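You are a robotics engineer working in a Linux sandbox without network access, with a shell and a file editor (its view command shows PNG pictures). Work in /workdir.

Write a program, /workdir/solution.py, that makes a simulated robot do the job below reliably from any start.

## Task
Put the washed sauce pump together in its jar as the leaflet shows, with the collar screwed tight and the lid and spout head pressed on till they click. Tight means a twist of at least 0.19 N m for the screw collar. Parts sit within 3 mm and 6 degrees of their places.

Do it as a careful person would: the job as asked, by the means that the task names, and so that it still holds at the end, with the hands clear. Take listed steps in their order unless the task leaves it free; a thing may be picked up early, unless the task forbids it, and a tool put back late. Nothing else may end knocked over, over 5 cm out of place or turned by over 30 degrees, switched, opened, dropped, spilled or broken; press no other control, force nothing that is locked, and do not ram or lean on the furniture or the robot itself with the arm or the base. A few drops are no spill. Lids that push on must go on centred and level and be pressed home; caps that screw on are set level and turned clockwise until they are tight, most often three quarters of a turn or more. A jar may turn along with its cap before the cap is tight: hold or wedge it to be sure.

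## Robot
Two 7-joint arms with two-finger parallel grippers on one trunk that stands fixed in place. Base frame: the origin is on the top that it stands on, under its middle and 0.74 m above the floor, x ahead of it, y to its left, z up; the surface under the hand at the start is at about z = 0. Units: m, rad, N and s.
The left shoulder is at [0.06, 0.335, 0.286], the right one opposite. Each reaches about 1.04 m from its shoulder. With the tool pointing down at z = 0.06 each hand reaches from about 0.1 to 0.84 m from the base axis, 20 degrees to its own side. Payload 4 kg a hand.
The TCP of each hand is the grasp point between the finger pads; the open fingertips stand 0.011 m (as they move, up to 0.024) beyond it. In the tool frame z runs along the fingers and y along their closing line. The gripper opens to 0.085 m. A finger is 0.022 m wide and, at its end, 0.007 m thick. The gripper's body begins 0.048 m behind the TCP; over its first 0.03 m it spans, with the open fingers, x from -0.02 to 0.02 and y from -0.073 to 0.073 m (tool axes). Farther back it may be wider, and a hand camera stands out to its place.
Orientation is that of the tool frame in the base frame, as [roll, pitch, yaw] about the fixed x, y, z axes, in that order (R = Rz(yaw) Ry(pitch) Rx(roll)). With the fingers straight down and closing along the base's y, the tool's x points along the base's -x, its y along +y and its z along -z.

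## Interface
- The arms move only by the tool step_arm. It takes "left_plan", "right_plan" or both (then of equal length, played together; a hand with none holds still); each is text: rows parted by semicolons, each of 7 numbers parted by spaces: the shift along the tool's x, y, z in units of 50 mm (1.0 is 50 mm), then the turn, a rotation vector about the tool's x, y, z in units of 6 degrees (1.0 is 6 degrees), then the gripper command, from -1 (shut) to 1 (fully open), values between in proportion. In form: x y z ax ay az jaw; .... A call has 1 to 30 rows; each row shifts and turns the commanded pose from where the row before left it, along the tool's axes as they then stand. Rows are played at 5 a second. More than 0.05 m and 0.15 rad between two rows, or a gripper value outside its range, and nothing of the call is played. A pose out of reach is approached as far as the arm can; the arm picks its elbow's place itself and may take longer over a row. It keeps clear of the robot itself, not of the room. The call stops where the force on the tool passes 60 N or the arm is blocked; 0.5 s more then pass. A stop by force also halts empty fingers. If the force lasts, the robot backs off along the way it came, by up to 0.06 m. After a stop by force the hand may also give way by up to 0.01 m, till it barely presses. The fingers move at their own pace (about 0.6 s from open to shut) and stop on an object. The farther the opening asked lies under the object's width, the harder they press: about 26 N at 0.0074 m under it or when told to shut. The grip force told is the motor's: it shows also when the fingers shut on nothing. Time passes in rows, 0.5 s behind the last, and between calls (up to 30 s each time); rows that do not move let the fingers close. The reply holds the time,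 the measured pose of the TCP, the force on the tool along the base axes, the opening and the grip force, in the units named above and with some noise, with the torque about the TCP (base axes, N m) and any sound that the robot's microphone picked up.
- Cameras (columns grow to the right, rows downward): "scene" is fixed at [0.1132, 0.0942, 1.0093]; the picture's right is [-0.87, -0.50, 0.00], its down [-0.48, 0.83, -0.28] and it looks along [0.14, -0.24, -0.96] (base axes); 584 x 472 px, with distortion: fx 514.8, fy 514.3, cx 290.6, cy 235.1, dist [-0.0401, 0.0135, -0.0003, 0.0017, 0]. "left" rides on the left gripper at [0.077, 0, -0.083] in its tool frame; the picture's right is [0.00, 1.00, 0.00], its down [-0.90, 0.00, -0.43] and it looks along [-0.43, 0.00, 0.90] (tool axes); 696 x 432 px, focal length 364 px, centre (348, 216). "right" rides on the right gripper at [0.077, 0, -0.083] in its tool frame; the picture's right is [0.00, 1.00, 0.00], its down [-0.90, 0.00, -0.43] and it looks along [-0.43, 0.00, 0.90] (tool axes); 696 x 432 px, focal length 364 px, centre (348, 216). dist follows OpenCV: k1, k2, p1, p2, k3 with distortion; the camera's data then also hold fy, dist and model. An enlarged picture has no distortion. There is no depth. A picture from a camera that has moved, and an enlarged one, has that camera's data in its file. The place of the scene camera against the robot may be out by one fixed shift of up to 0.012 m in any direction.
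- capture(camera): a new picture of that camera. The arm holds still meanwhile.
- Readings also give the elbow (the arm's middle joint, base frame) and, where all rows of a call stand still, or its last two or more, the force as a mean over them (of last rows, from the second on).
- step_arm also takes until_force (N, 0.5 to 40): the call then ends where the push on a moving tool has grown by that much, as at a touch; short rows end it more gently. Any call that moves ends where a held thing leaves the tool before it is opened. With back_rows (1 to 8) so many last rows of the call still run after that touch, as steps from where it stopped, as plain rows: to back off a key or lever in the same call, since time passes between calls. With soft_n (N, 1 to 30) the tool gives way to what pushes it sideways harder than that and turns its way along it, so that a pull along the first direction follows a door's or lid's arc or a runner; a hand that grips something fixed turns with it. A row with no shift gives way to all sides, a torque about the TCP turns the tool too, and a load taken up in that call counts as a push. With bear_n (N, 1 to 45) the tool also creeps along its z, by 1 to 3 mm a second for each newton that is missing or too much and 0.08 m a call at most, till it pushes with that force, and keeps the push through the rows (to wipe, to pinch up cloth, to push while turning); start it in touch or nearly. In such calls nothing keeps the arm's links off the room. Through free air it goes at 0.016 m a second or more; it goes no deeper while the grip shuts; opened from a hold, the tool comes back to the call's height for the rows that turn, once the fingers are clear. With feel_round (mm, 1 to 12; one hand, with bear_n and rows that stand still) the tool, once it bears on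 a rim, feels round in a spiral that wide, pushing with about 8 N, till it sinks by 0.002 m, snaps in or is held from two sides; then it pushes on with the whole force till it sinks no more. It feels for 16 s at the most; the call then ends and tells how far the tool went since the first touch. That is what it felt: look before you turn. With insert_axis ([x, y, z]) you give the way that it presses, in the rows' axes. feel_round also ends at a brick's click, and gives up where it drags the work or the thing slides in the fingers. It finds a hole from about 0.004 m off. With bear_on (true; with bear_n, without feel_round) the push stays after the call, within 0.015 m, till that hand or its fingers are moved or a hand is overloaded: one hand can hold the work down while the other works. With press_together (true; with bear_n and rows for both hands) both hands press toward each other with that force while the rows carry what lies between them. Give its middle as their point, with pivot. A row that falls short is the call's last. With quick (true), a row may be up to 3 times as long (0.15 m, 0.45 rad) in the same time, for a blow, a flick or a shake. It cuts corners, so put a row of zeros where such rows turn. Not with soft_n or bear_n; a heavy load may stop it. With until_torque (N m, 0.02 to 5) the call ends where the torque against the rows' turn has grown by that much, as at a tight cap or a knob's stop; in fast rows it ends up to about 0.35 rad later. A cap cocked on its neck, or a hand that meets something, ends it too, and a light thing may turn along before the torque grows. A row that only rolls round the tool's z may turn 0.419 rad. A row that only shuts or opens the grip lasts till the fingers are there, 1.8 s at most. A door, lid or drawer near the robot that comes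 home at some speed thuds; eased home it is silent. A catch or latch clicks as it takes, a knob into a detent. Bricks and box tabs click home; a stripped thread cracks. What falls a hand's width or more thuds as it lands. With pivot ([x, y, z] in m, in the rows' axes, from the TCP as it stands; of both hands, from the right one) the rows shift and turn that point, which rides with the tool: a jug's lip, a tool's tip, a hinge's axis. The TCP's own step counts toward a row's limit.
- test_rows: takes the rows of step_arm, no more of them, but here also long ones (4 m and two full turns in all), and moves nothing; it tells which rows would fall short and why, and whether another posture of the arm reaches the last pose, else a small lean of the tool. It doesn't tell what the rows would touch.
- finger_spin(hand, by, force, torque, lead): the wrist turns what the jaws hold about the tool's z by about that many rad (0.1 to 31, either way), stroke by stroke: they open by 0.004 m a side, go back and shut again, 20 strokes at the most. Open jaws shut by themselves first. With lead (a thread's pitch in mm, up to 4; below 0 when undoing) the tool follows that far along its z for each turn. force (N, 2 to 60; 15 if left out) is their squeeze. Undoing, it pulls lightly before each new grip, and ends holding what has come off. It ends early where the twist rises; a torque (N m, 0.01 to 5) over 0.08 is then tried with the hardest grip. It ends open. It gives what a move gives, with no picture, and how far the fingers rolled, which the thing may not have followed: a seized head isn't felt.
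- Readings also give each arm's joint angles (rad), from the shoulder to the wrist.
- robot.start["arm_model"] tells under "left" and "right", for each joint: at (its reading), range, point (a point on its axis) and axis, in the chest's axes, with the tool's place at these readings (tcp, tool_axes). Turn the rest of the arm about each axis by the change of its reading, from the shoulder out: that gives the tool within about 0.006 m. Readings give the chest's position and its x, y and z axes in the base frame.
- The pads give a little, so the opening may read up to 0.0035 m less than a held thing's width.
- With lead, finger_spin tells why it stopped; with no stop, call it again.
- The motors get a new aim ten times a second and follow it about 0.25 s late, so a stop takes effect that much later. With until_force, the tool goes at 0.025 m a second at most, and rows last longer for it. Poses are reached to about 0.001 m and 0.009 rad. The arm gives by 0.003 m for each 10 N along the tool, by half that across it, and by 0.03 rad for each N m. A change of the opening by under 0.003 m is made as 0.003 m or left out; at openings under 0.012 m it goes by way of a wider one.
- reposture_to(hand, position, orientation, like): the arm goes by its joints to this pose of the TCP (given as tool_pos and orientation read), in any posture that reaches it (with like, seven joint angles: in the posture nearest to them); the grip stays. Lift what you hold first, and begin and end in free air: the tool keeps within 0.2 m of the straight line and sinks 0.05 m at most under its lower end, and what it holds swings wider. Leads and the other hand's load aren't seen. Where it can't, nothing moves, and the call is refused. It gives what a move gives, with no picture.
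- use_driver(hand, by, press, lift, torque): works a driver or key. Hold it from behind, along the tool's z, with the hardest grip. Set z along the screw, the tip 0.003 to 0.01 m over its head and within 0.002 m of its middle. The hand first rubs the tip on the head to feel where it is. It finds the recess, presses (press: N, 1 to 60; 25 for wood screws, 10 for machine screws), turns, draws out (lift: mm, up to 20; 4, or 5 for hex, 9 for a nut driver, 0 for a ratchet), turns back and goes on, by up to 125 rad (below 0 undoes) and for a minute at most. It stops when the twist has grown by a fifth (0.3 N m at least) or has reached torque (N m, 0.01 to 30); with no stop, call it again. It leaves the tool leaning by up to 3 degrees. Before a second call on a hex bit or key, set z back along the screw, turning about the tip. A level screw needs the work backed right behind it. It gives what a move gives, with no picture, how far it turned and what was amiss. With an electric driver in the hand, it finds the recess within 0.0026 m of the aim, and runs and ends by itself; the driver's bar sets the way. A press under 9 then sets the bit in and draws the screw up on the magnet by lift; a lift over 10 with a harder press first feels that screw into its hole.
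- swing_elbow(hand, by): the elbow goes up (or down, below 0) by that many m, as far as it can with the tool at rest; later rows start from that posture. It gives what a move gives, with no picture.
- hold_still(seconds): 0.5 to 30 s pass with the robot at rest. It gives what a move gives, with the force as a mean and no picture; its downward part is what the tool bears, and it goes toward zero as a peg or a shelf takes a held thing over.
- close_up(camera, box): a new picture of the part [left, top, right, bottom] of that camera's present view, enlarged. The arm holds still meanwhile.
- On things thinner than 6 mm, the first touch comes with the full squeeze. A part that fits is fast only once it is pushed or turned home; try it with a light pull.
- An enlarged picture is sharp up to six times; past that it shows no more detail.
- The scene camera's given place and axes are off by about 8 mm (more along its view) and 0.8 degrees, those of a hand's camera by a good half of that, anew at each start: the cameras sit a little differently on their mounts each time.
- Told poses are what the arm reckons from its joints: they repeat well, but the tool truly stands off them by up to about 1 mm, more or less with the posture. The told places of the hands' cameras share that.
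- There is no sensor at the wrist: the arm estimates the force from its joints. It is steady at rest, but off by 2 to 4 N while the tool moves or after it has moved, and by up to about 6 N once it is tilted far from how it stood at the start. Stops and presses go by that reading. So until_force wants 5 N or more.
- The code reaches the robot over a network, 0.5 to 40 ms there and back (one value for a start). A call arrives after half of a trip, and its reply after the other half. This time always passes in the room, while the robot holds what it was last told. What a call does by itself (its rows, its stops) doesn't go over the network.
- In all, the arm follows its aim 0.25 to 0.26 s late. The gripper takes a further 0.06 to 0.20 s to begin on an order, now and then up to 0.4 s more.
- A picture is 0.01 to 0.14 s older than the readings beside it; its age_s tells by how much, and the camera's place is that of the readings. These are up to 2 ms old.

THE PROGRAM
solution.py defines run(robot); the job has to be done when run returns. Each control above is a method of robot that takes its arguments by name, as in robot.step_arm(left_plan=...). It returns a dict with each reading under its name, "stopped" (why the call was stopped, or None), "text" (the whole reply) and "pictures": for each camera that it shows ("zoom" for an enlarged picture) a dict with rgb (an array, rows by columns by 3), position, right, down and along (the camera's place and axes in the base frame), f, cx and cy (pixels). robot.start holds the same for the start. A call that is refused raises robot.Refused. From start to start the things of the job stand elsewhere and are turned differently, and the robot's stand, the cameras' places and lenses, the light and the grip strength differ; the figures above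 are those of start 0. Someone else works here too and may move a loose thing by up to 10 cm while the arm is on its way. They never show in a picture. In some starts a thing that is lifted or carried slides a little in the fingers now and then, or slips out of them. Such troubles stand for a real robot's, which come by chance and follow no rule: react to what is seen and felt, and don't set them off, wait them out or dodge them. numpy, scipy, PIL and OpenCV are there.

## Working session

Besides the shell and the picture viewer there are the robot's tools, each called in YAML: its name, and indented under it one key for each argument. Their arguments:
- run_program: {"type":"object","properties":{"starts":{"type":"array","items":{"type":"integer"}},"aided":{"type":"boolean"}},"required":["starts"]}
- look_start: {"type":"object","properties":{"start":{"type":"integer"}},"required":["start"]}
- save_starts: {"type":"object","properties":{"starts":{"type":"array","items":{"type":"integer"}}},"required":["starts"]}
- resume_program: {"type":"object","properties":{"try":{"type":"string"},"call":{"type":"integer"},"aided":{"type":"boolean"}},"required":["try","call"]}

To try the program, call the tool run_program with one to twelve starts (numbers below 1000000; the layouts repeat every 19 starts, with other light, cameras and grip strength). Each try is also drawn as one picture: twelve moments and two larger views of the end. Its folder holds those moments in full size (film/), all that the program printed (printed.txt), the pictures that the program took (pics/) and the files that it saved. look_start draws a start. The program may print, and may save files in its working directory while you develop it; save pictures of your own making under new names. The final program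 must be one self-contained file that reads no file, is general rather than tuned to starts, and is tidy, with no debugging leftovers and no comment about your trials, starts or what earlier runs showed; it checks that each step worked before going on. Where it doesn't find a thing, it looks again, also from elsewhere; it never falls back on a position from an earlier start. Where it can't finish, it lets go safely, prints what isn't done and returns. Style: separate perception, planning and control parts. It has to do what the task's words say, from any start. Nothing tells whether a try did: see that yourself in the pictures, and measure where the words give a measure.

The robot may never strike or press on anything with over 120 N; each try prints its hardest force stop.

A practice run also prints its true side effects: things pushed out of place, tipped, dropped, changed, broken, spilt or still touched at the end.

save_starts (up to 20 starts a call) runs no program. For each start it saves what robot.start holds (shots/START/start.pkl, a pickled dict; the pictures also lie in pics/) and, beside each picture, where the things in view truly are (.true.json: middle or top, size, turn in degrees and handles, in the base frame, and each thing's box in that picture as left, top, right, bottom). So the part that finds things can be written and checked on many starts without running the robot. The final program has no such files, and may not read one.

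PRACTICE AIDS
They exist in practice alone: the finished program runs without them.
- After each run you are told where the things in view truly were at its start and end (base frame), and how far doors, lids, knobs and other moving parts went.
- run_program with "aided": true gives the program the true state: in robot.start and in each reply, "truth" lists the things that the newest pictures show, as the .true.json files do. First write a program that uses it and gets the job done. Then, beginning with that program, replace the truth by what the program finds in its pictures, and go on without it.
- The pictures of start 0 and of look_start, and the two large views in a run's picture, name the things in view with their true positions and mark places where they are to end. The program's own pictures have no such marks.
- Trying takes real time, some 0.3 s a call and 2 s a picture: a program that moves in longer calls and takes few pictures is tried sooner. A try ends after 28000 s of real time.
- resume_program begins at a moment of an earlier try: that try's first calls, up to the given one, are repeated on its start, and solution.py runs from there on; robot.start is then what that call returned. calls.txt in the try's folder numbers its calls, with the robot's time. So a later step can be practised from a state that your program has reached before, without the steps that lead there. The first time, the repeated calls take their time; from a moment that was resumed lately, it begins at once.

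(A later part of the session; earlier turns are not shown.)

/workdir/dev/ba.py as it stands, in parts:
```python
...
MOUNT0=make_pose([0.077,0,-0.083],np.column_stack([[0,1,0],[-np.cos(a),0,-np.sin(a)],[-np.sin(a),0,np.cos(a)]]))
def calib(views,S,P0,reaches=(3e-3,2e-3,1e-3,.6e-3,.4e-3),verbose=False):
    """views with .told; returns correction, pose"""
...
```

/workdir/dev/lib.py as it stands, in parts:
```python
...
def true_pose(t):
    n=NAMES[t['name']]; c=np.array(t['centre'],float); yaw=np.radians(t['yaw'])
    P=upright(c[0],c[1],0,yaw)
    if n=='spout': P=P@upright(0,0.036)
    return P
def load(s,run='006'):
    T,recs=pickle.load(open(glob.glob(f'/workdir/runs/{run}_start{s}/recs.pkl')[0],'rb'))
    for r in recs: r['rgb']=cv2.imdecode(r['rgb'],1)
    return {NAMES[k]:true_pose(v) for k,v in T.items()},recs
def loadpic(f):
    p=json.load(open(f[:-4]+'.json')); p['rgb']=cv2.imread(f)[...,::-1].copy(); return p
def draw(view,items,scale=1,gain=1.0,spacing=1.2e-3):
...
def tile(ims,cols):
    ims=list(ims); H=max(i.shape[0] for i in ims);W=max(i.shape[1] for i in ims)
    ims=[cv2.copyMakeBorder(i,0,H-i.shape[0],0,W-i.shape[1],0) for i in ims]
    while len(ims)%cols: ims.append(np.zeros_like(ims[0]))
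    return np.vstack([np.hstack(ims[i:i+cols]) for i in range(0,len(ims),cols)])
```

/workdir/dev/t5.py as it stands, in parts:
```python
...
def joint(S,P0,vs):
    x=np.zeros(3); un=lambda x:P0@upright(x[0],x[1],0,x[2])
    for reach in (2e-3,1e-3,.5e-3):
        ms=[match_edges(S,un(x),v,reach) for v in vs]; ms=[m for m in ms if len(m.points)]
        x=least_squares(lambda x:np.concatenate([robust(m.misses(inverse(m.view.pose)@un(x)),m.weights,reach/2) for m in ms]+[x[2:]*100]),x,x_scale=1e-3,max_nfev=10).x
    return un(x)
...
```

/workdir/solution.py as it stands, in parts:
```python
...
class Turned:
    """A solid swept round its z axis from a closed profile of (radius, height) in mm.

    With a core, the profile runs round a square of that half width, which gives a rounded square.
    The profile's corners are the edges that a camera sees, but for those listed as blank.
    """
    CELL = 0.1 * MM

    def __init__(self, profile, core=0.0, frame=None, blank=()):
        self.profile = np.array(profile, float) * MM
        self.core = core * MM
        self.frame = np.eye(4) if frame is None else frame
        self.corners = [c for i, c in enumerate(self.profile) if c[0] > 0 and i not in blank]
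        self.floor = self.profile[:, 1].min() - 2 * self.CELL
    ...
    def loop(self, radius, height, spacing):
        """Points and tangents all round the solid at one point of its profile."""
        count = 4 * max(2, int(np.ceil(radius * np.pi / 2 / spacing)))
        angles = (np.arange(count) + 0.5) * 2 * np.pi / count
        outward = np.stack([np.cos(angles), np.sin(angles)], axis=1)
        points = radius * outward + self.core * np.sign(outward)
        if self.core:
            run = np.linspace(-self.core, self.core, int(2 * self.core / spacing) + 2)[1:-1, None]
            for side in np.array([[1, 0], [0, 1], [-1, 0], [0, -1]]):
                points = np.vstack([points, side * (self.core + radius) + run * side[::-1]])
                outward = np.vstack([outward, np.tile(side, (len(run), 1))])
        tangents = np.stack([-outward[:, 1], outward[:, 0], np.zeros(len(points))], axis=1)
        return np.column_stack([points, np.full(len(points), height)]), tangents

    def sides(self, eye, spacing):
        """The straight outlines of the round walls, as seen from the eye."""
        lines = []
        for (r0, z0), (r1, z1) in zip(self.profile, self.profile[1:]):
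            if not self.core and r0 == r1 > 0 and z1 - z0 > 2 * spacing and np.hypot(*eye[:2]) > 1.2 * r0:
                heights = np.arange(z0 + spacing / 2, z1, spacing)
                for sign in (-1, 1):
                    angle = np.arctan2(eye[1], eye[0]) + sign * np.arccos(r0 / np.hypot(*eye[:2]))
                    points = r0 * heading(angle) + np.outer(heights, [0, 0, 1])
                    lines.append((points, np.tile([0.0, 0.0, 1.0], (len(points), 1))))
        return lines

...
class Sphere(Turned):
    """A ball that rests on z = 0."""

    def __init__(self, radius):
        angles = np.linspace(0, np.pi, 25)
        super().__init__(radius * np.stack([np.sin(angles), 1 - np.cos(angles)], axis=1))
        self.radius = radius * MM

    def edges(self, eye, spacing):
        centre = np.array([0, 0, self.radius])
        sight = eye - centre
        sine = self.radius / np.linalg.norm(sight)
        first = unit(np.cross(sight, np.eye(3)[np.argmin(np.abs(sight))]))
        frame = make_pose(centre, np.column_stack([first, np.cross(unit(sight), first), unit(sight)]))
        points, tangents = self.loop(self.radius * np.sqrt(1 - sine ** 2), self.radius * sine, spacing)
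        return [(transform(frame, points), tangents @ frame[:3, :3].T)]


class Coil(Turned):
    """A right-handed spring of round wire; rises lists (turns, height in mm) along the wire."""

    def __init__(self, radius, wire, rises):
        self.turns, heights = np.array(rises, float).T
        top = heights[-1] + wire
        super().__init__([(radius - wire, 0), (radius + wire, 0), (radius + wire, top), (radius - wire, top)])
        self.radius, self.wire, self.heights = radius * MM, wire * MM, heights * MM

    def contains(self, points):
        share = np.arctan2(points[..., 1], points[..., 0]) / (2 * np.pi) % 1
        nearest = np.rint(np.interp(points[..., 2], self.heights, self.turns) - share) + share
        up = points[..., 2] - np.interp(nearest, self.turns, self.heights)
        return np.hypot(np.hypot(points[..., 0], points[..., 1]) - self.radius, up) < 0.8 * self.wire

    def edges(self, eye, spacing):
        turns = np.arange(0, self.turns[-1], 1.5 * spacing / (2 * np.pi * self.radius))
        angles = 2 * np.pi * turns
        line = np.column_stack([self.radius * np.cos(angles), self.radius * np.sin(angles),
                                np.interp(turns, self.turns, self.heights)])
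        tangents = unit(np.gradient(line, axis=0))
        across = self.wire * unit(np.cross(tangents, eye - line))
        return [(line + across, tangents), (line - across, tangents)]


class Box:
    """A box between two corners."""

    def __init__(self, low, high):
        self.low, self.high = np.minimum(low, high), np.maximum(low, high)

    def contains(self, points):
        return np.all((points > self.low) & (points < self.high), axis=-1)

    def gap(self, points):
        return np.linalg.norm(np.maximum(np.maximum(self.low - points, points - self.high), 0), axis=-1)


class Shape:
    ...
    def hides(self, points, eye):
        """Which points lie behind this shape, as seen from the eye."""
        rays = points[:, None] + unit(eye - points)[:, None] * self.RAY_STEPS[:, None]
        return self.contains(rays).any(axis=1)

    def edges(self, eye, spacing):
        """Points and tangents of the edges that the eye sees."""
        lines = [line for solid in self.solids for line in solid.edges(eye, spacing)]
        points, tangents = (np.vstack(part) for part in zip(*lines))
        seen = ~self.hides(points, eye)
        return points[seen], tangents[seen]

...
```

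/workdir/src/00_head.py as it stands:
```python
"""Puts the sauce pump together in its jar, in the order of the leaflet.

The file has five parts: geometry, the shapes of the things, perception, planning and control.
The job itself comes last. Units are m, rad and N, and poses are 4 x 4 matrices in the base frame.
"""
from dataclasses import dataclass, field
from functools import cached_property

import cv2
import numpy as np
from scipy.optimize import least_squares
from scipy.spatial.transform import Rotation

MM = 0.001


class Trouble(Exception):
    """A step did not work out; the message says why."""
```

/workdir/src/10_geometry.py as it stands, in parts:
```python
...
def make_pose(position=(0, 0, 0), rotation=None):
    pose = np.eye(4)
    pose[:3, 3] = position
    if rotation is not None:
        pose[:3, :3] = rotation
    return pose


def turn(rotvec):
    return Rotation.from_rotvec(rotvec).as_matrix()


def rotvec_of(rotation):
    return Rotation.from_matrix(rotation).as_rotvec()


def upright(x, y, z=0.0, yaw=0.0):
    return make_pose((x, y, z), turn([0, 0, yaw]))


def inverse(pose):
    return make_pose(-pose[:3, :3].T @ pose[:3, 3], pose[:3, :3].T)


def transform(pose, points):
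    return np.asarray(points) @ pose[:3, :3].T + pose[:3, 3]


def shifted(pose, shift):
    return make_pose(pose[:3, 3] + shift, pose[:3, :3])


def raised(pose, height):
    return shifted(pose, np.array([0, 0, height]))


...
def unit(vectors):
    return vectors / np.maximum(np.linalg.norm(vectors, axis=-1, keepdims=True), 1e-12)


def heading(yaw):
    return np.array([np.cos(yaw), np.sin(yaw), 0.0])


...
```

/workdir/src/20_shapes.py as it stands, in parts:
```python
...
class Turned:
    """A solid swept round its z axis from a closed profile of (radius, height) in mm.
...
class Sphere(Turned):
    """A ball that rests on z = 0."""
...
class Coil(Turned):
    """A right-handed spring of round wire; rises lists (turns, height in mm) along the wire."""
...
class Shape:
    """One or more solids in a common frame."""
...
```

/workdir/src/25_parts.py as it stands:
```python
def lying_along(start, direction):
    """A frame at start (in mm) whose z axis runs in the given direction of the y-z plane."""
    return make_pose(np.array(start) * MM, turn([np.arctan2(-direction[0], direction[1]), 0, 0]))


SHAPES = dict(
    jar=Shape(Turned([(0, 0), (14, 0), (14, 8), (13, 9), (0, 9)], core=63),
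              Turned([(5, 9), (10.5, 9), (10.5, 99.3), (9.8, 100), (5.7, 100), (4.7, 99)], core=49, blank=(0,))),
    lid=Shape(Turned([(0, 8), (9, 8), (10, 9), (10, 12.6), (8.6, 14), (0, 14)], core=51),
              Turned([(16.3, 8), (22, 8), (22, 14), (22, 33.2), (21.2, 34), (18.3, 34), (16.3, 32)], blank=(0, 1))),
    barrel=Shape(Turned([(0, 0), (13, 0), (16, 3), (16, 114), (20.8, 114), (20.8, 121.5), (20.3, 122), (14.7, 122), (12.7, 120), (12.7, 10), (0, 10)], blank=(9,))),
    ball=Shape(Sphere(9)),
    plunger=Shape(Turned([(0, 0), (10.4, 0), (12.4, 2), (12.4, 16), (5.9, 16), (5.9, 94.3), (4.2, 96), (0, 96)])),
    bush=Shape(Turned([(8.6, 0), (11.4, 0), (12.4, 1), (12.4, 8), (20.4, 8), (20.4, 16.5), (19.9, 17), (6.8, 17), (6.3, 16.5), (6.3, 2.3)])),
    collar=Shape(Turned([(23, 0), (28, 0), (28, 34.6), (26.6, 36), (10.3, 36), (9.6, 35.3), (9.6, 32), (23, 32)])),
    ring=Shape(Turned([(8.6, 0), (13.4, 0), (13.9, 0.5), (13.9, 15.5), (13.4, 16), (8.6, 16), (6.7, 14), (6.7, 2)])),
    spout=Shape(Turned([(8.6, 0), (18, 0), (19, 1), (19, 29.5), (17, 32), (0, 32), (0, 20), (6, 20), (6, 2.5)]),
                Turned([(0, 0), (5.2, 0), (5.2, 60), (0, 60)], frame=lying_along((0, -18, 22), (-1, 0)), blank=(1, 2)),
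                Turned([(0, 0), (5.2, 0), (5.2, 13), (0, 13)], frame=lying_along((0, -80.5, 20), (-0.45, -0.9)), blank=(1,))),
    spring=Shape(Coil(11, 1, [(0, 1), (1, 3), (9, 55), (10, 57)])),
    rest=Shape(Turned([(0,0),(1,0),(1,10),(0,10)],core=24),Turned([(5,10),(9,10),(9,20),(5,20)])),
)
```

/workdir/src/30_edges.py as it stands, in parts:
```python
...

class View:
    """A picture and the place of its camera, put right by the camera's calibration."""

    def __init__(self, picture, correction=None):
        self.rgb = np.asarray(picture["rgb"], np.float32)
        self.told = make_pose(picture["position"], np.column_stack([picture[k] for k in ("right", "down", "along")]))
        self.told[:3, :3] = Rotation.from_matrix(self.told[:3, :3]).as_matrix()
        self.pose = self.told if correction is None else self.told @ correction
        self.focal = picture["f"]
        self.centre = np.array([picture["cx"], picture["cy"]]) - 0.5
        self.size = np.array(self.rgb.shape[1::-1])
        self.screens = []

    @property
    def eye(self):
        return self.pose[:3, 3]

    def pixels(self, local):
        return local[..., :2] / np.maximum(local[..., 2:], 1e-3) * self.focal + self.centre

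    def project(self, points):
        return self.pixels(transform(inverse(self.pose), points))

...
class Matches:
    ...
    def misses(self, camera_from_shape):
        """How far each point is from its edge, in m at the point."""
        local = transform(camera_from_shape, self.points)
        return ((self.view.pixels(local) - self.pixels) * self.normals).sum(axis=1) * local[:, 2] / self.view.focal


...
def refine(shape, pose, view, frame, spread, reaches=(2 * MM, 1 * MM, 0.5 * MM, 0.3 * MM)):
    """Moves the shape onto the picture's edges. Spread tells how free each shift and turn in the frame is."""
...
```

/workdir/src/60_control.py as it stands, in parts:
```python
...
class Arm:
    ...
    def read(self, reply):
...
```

View /workdir/v/a.png

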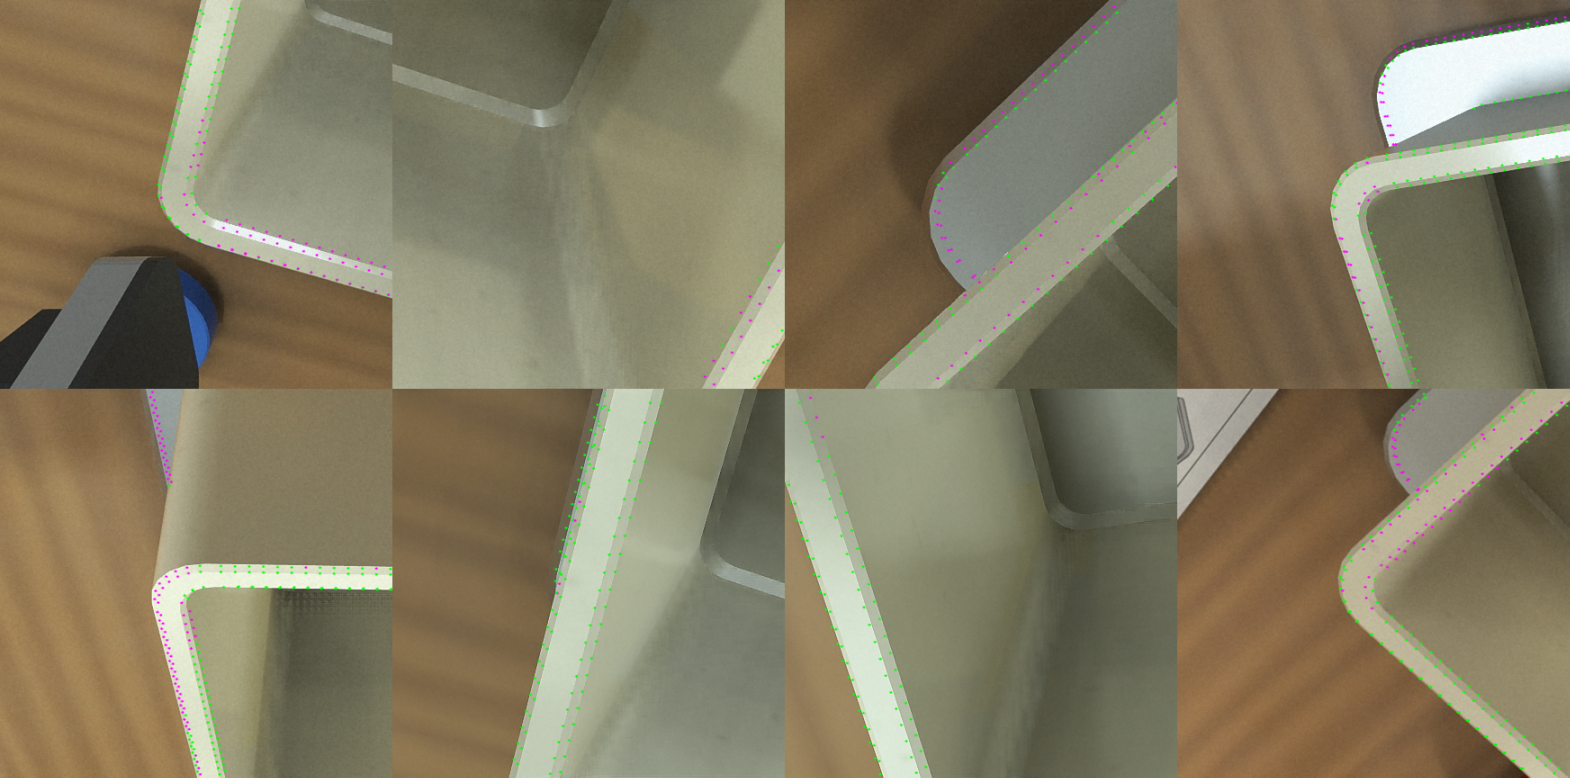

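```bash
cd /workdir && python3 - <<'E'
s=open('src/25_parts.py').read()
import re
i=s.index('SHAPES = dict(')
s=s[:i]+'''SHAPES = dict(
    jar=Shape(Turned([(0, 0), (14, 0), (14, 9), (13, 10), (0, 10)], core=63),
              Turned([(4, 10), (10, 10), (10, 99), (9, 100), (5, 100), (4, 99)], core=50, blank=(0,))),
    lid=Shape(Turned([(0, 8), (11, 8), (11, 12), (9, 14), (0, 14)], core=50),
              Turned([(16.3, 8), (22.2, 8), (22.2, 14), (22.2, 33), (21.2, 34), (18.3, 34), (16.3, 32)],
                     blank=(0, 1))),
    barrel=Shape(Turned([(0, 0), (13, 0), (16, 3), (16, 114), (20.8, 114), (20.8, 121.6), (20.4, 122),
                         (14.7, 122), (12.7, 120), (12.7, 10), (0, 10)], blank=(9,))),
    ball=Shape(Sphere(9)),
    spring=Shape(Coil(11, 1, [(0, 1), (1, 3), (9, 55), (10, 57)])),
    plunger=Shape(Turned([(0, 0), (10.4, 0), (12.4, 2), (12.4, 16), (6, 16), (6, 94.2), (4.2, 96), (0, 96)])),
    bush=Shape(Turned([(8.6, 0), (11.4, 0), (12.4, 1), (12.4, 8), (20.4, 8), (20.4, 16.6), (20, 17),
                       (6.8, 17), (6.4, 16.6), (6.4, 2.2)])),
    collar=Shape(Turned([(23, 0), (28, 0), (28, 34.5), (26.5, 36), (10.3, 36), (9.8, 35.5), (9.8, 32), (23, 32)])),
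    ring=Shape(Turned([(8.6, 0), (13.5, 0), (13.9, 0.4), (13.9, 15.6), (13.5, 16), (8.6, 16),
                       (6.7, 14.1), (6.7, 1.9)])),
    spout=Shape(Turned([(8.6, 0), (18, 0), (19, 1), (19, 30), (17, 32), (0, 32), (0, 14), (6, 14), (6, 2.5)]),
                Turned([(0, 0), (5.2, 0), (5.2, 60), (0, 60)], frame=lying_along((0, -18, 22), (-1, 0)),
                       blank=(1, 2)),
                Turned([(0, 0), (5.2, 0), (5.2, 13), (0, 13)], frame=lying_along((0, -80.5, 20), (-0.45, -0.9)),
                       blank=(1,))),
    rest=Shape(Turned([(0, 0), (1, 0), (1, 10), (0, 10)], core=24),
               Turned([(5.5, 10), (9.3, 10), (9.3, 20), (5.5, 20)], blank=(0,))),
)
'''
open('src/25_parts.py','w').write(s)
s=open('dev/t5.py').read()
s=s.replace("[x[2:]*100]","[x[2:]*10]").replace("for reach in (2e-3,1e-3,.5e-3)","for reach in (3e-3,2e-3,1e-3,.5e-3)").replace("x_scale=1e-3","x_scale=[1e-3,1e-3,1e-2]")
open('dev/t5.py','w').write(s)
E
python3 dev/t9.py | grep "^jar\|^lid"; cat > dev/t10.py <<'E'
from ba import *
CAL=pickle.load(open('dev/cal.pkl','rb'))
def show(C): return np.r_[C[:3,3]*1e3,rotvec_of(C[:3,:3])*1e3].round(1)
for s in (12,19,20,21,22):
  T,recs=load(s)
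  for h in ('left','right'):
    vs=[]
    for r in recs:
        if r['kind']=='jar' and r['hand']==h:
            v=View(r); v.told=v.pose=make_pose(r['tp'],r['tR'])@MOUNT0; vs.append(v)
    C,P,x=calib(vs,SHAPES['jar'],T['jar'])
    fs=[refine(SHAPES['jar'],P,v,P,[.01,.01,1e-5,1e-5,1e-5,.05]) for v in vs]
    print(s,h,len(vs),show(C),show(CAL[s,'tool',h]) if s==12 else '',((P[:3,3]-T['jar'][:3,3])*1e3).round(1),'scatter',np.std([f.pose[:2,3] for f in fs],0).round(5)*1e3,np.round([f.support for f in fs],2))
E
python3 dev/t10.py
```

```text
jar (14.0,0.0)>13.40,-1.37 q0.28 (14.0,9.0)>13.78,9.86 q0.15 (13.0,10.0)>13.18,10.04 q0.32
jar (10.0,10.0)>9.75,9.94 q0.29 (10.0,99.0)>9.96,98.96 q0.52 (9.0,100.0)>9.06,100.07 q0.38 (5.0,100.0)>4.90,100.02 q0.38 (4.0,99.0)>3.92,98.98 q0.53
lid (11.0,8.0)>10.70,8.37 q0.43 (11.0,12.0)>10.93,11.97 q0.52 (9.0,14.0)>9.03,14.31 q0.40
lid (22.2,14.0)>22.31,13.90 q0.49 (22.2,33.0)>22.39,32.74 q0.41 (21.2,34.0)>21.23,34.04 q0.49 (18.3,34.0)>18.34,34.10 q0.58 (16.3,32.0)>16.36,31.97 q0.57
12 left 6 [ 1.6  0.7 -5.2  8.7 -0.   1.2] [ 2.1 -0.3 -4.9  4.9 -1.8  1.9] [ 0.6  0.5 -0. ] scatter [0.15 0.14] [0.59 0.64 0.59 0.64 0.63 0.65]
12 right 6 [-1.3  2.5 -1.7 -1.   6.9  3.5] [-0.2  3.1 -1.8  0.5  2.5  8.6] [ 0.6  0.3 -0. ] scatter [0.11 0.07] [0.56 0.68 0.56 0.62 0.67 0.63]
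19 left 6 [-2.4  0.9  1.   0.7 -3.  -0.1]  [1. 0. 0.] scatter [0.05 0.12] [0.57 0.65 0.59 0.7  0.69 0.66]
19 right 6 [-1.2 -1.5  3.9 -5.4  0.6  0.7]  [0.4 0.3 0. ] scatter [0.05 0.09] [0.61 0.69 0.62 0.7  0.69 0.69]
20 left 6 [-5.8  1.8 -0.7  8.9 -2.7 -1.9]  [-0.7  0.1 -0. ] scatter [0.16 0.12] [0.55 0.67 0.58 0.67 0.67 0.64]
20 right 6 [ 0.   1.6 -1.2  6.2 -3.  -0.6]  [ 0.4  0.7 -0. ] scatter [0.06 0.13] [0.6  0.6  0.6  0.61 0.7  0.65]
21 left 6 [-1.3  1.  -0.2  0.4  6.4  5.3]  [ 1.1  0.5 -0. ] scatter [0.13 0.79] [0.34 0.3  0.29 0.48 0.42 0.47]
21 right 6 [ 3.9 -3.8 -3.2  4.5 -1.9 -0.8]  [-0.1  0.2  0. ] scatter [0.08 0.08] [0.56 0.59 0.51 0.61 0.64 0.66]
22 left 6 [-1.3 -0.8  6.5  5.4  5.3  3.9]  [-0.1  0.3  0.1] scatter [0.14 0.11] [0.56 0.61 0.58 0.67 0.64 0.66]
22 right 6 [-0.2 -0.9  4.8  6.5  0.3  1. ]  [-0.4  0.1  0.1] scatter [0.15 0.1 ] [0.59 0.61 0.58 0.66 0.66 0.68]
```

View /workdir/v/a.png

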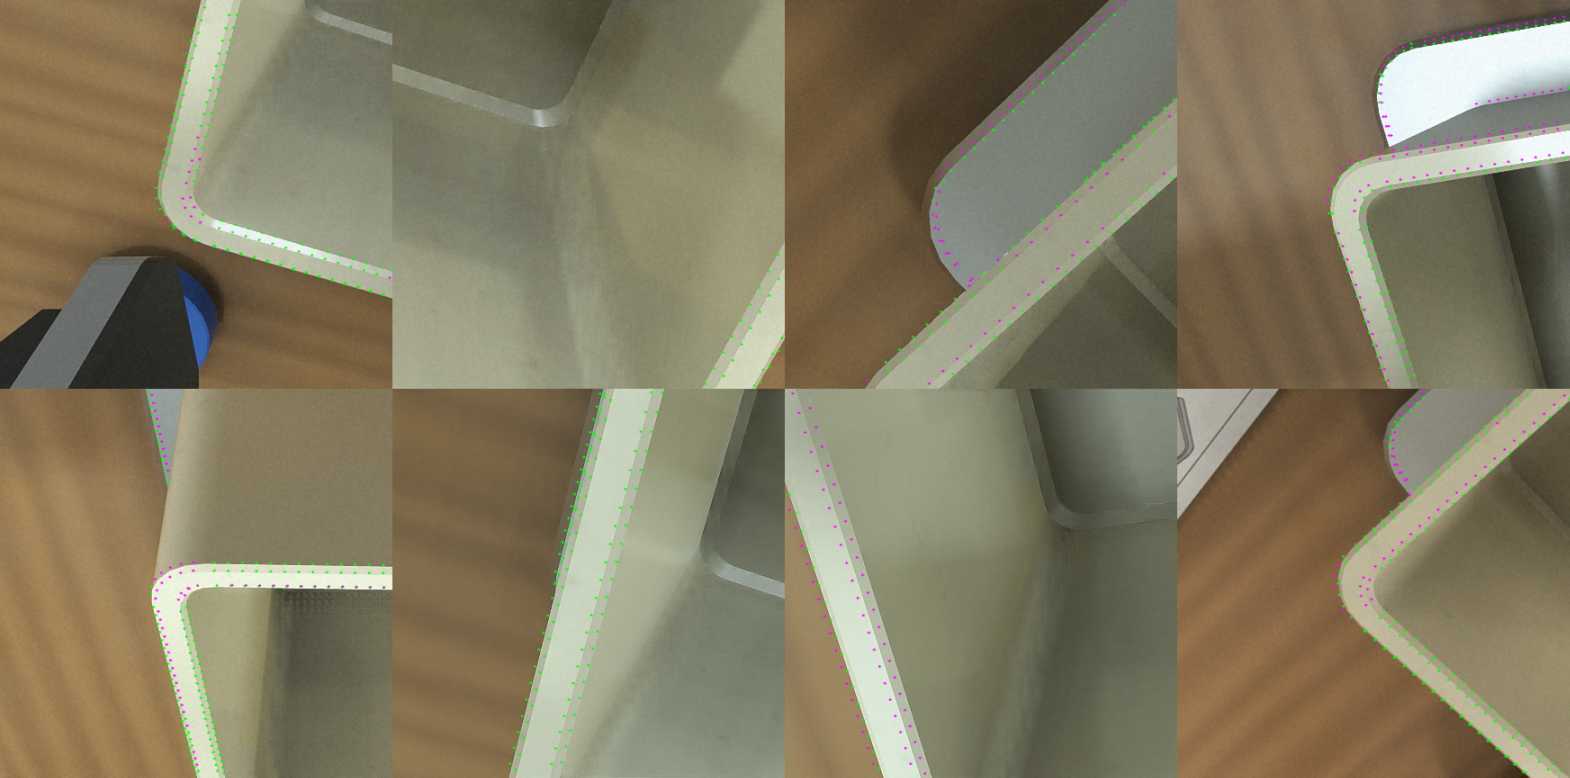

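```bash
cd /workdir && cat > src/20_shapes.py <<'E'
# ======================================================================================
# Shapes: what the things and the hands look like
# ======================================================================================

class Box:
    """A box between two corners."""

    def __init__(self, corner, opposite):
        self.low, self.high = np.minimum(corner, opposite), np.maximum(corner, opposite)

    @property
    def corners(self):
        return np.array(list(product(*zip(self.low, self.high))))

    def gap(self, points):
        return np.linalg.norm(np.maximum(np.maximum(self.low - points, points - self.high), 0), axis=-1)

    def entry(self, points, eye):
        """How far from each point its line to the eye enters the box; infinite where it misses."""
        rays = unit(eye - points) + 1e-12
        first, second = (self.low - points) / rays, (self.high - points) / rays
        enters, leaves = np.maximum(np.minimum(first, second).max(axis=1), 0), np.maximum(first, second).min(axis=1)
        return np.where((leaves > enters) & (enters < np.linalg.norm(eye - points, axis=1)), enters, np.inf)

    def hides(self, points, eye):
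        return np.isfinite(self.entry(points, eye)) & (self.gap(eye) > 0)


class Turned:
    """A solid swept round its z axis from a closed profile of (radius, height) in mm.

    With a core, the profile runs round a rectangle of these half widths, which rounds its corners.
    The profile's corners are the edges that a camera sees, but for those listed as blank.
    """
    CELL = 0.1 * MM
    RAY_STEPS = np.cumsum(np.minimum(0.3 * MM * 1.15 ** np.arange(64), 2.5 * MM))

    def __init__(self, profile, core=(0, 0), frame=None, blank=()):
        self.profile, self.core = np.array(profile, float) * MM, np.array(core) * MM
        self.frame = np.eye(4) if frame is None else frame
        self.corners = [corner for i, corner in enumerate(self.profile) if corner[0] > 0 and i not in blank]
        (_, bottom), (radius, top) = self.profile.min(axis=0), self.profile.max(axis=0)
        self.bounds = Box((*(-self.core - radius), bottom), (*(self.core + radius), top))
        self.floor = bottom - 2 * self.CELL
        cells = np.rint((self.profile - [0, self.floor]) / self.CELL).astype(np.int32)
        section = cv2.fillPoly(np.zeros(cells.max(axis=0)[::-1] + 3, np.uint8), [cells], 1)
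        self.section = cv2.erode(section, np.ones((3, 3), np.uint8))

    def contains(self, local):
        radius = np.linalg.norm(np.maximum(np.abs(local[..., :2]) - self.core, 0), axis=-1)
        rows = np.clip((local[..., 2] - self.floor) / self.CELL + 0.5, 0, self.section.shape[0] - 1)
        columns = np.minimum(radius / self.CELL + 0.5, self.section.shape[1] - 1)
        return self.section[rows.astype(int), columns.astype(int)] > 0

    def hides(self, points, eye):
        points, eye = transform(inverse(self.frame), points), transform(inverse(self.frame), eye)
        entry = self.bounds.entry(points, eye)
        hidden = np.isfinite(entry)
        lengths = entry[hidden, None] + self.RAY_STEPS
        along_rays = points[hidden, None] + unit(eye - points[hidden])[:, None] * lengths[..., None]
        hidden[hidden] = self.contains(along_rays).any(axis=1)
        return hidden

    def loop(self, radius, height, spacing):
        """Points and tangents all round the solid at one point of its profile."""
        count = 4 * max(2, int(np.ceil(radius * np.pi / 2 / spacing)))
        angles = (np.arange(count) + 0.5) * 2 * np.pi / count
        outward = np.stack([np.cos(angles), np.sin(angles)], axis=1)
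        points = radius * outward + self.core * np.sign(outward)
        for side in np.array([[1, 0], [0, 1], [-1, 0], [0, -1]]):
            half = abs(self.core @ side[::-1])
            run = np.linspace(-half, half, int(2 * half / spacing) + 2)[1:-1, None]
            points = np.vstack([points, side * (self.core + radius) + run * side[::-1]])
            outward = np.vstack([outward, np.tile(side, (len(run), 1))])
        tangents = np.stack([-outward[:, 1], outward[:, 0], np.zeros(len(points))], axis=1)
        return np.column_stack([points, np.full(len(points), height)]), tangents

    def outlines(self, eye, spacing):
        """The straight outlines of the round walls, as seen from the eye."""
        lines = []
        for (radius, bottom), (next_radius, top) in zip(self.profile, self.profile[1:]):
            if radius == next_radius > 0 and top - bottom > spacing and np.hypot(*eye[:2]) > 1.2 * radius:
                heights = np.arange(bottom + spacing / 2, top, spacing)
                for sign in (-1, 1):
                    angle = np.arctan2(eye[1], eye[0]) + sign * np.arccos(radius / np.hypot(*eye[:2]))
                    lines.append((radius * heading(angle) + np.outer(heights, UP), np.tile(UP, (len(heights), 1))))
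        return lines

    def edges(self, eye, spacing):
        lines = [self.loop(radius, height, spacing) for radius, height in self.corners]
        if not self.core.any():
            lines += self.outlines(transform(inverse(self.frame), eye), spacing)
        return [(transform(self.frame, points), tangents @ self.frame[:3, :3].T) for points, tangents in lines]

    def surface(self, spacing):
        parts = []
        for start, end in zip(self.profile, np.roll(self.profile, -1, axis=0)):
            count = int(np.linalg.norm(end - start) / spacing) + 1
            parts += [self.loop(*corner, spacing)[0] for corner in np.linspace(start, end, count, endpoint=False)
                      if corner[0] > 0]
        across = [np.linspace(-half, half, int(2 * half / spacing) + 1) for half in self.core]
        parts += [np.array(list(product(*across, [height]))) for radius, height in self.profile if radius == 0]
        return transform(self.frame, np.vstack(parts))


class Sphere(Turned):
    """A ball that rests on z = 0."""

    def __init__(self, radius):
        angles = np.linspace(0, np.pi, 25)
        super().__init__(radius * np.stack([np.sin(angles), 1 - np.cos(angles)], axis=1))
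        self.radius = radius * MM

    def edges(self, eye, spacing):
        sight = eye - self.radius * UP
        sine = self.radius / np.linalg.norm(sight)
        frame = make_pose(self.radius * UP, turn_onto(UP, unit(sight)))
        points, tangents = self.loop(self.radius * np.sqrt(1 - sine ** 2), self.radius * sine, spacing)
        return [(transform(frame, points), tangents @ frame[:3, :3].T)]


class Coil(Turned):
    """A right-handed spring of round wire; rises lists (turns, height in mm) along the wire."""

    def __init__(self, radius, wire, rises):
        self.turns, heights = np.array(rises, float).T
        top = heights[-1] + wire
        super().__init__([(radius - wire, 0), (radius + wire, 0), (radius + wire, top), (radius - wire, top)])
        self.radius, self.wire, self.heights = radius * MM, wire * MM, heights * MM

    def contains(self, local):
        share = np.arctan2(local[..., 1], local[..., 0]) / (2 * np.pi) % 1
        nearest = np.rint(np.interp(local[..., 2], self.heights, self.turns) - share) + share
        above = local[..., 2] - np.interp(nearest, self.turns, self.heights)
        return np.hypot(np.hypot(local[..., 0], local[..., 1]) - self.radius, above) < 0.8 * self.wire

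    def edges(self, eye, spacing):
        turns = np.arange(0, self.turns[-1], 1.5 * spacing / (2 * np.pi * self.radius))
        line = np.column_stack([self.radius * np.cos(2 * np.pi * turns), self.radius * np.sin(2 * np.pi * turns),
                                np.interp(turns, self.turns, self.heights)])
        tangents = unit(np.gradient(line, axis=0))
        across = self.wire * unit(np.cross(tangents, eye - line))
        return [(line + across, tangents), (line - across, tangents)]


class Shape:
    """One or more solids in a common frame. Grain is the spacing of the points that stand for its surface."""

    def __init__(self, *solids, grain=3 * MM):
        self.solids, self.grain = solids, grain

    def hides(self, points, eye):
        """Which points lie behind this shape, as seen from the eye."""
        return np.any([solid.hides(points, eye) for solid in self.solids], axis=0)

    def edges(self, eye, spacing):
        """Points and tangents of the edges that the eye sees."""
        lines = [line for solid in self.solids for line in solid.edges(eye, spacing * self.grain / (3 * MM))]
        points, tangents = (np.vstack(part) for part in zip(*lines))
        seen = ~self.hides(points, eye)
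        return points[seen], tangents[seen]

    @cached_property
    def surface(self):
        points = np.vstack([solid.surface(self.grain) for solid in self.solids])
        return points[np.unique(np.rint(points / self.grain), axis=0, return_index=True)[1]]

    @cached_property
    def middle(self):
        return (self.surface.min(axis=0) + self.surface.max(axis=0)) / 2

    @cached_property
    def radius(self):
        return float(np.linalg.norm(self.surface - self.middle, axis=1).max())

    def heights(self, pose):
        """The lowest and the highest z of the shape at the pose."""
        heights = transform(pose, self.surface)[:, 2]
        return heights.min(), heights.max()
E
python3 - <<'E'
s=open('/workdir/src/00_head.py').read()
s=s.replace("from dataclasses import dataclass, field\nfrom functools import cached_property\n","from copy import copy\nfrom dataclasses import dataclass\nfrom functools import cached_property\nfrom itertools import product\n")
s=s.replace("MM = 0.001\n","MM = 0.001\nAHEAD, LEFT, UP = np.eye(3)\n")
open('/workdir/src/00_head.py','w').write(s)
s=open('/workdir/src/10_geometry.py').read()
s=s.replace('''def upright(''','''def turn_onto(start, end):
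    """The least rotation that takes one unit vector onto another."""
    axis = np.cross(start, end)
    return turn(unit(axis) * np.arctan2(np.linalg.norm(axis), start @ end))


def upright(''').replace("shifted(pose, np.array([0, 0, height]))","shifted(pose, height * UP)")
open('/workdir/src/10_geometry.py','w').write(s)
s=open('/workdir/src/25_parts.py').read()
s=s.replace("core=63","core=(63, 63)").replace("core=50","core=(50, 50)").replace("core=24","core=(24, 24)")
s=s.replace("    rest=Shape(","""    leaflet=Shape(Turned([(0, -2), (1, -2), (1, 0), (0, 0)], core=(152, 209), blank=(1,),
                         frame=make_pose((0.0765, 0, 0.1335), turn([0, -np.radians(60), 0]))), grain=0.012),
    rest=Shape(""")
open('/workdir/src/25_parts.py','w').write(s)
s=open('/workdir/src/30_edges.py').read()
a=s.index('class View:'); b=s.index('    @property\n    def eye')
s=s[:a]+'''class View:
    """A picture with the pose of its camera. Screens are the (shape, pose) that may stand in the way."""

    def __init__(self, picture, pose, screens=()):
        self.rgb = np.asarray(picture["rgb"], np.float32)
        self.pose, self.screens = pose, list(screens)
        self.focal = picture["f"]
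        self.centre = np.array([picture["cx"], picture["cy"]]) - 0.5
        self.size = np.array(self.rgb.shape[1::-1])

'''+s[b:]
open('/workdir/src/30_edges.py','w').write(s)
s=open('/workdir/dev/lib.py').read()
s=s.replace("    if n=='spout': P=P@upright(0,0.036)\n","    if n=='spout': P=P@upright(0,0.036)\n    if n=='leaflet': P=P@upright(0,0,0,np.pi/2)@upright(-0.0965,0)\n")
s+='''
a_=0.4458
MOUNT0=make_pose([0.077,0,-0.083],np.column_stack([[0,1,0],[-np.cos(a_),0,-np.sin(a_)],[-np.sin(a_),0,np.cos(a_)]]))
'''
open('/workdir/dev/lib.py','w').write(s)
E
cat > dev/t11.py <<'E'
from lib import *
ims=[]
for s,k in ((19,1),(22,7),(25,8),(27,2)):
    T,recs=load(s); r=[r for r in recs if r['kind']=='survey'][k]
    v=View(r,make_pose(r['tp'],r['tR'])@MOUNT0)
    ims.append(draw(v,[(SHAPES['leaflet'],T['leaflet'])]))
r=loadpic('runs/003_start3/pics/004_right.png'); v=View(r,make_pose(r['position'],np.column_stack([r[k] for k in ('right','down','along')])))
T,_=load(3,'007'); ims[3]=draw(v,[(SHAPES['leaflet'],T['leaflet'])])
cv2.imwrite('v/a.png',tile(ims,2))
E
python3 dev/t11.py
```

```text
(no output)
```

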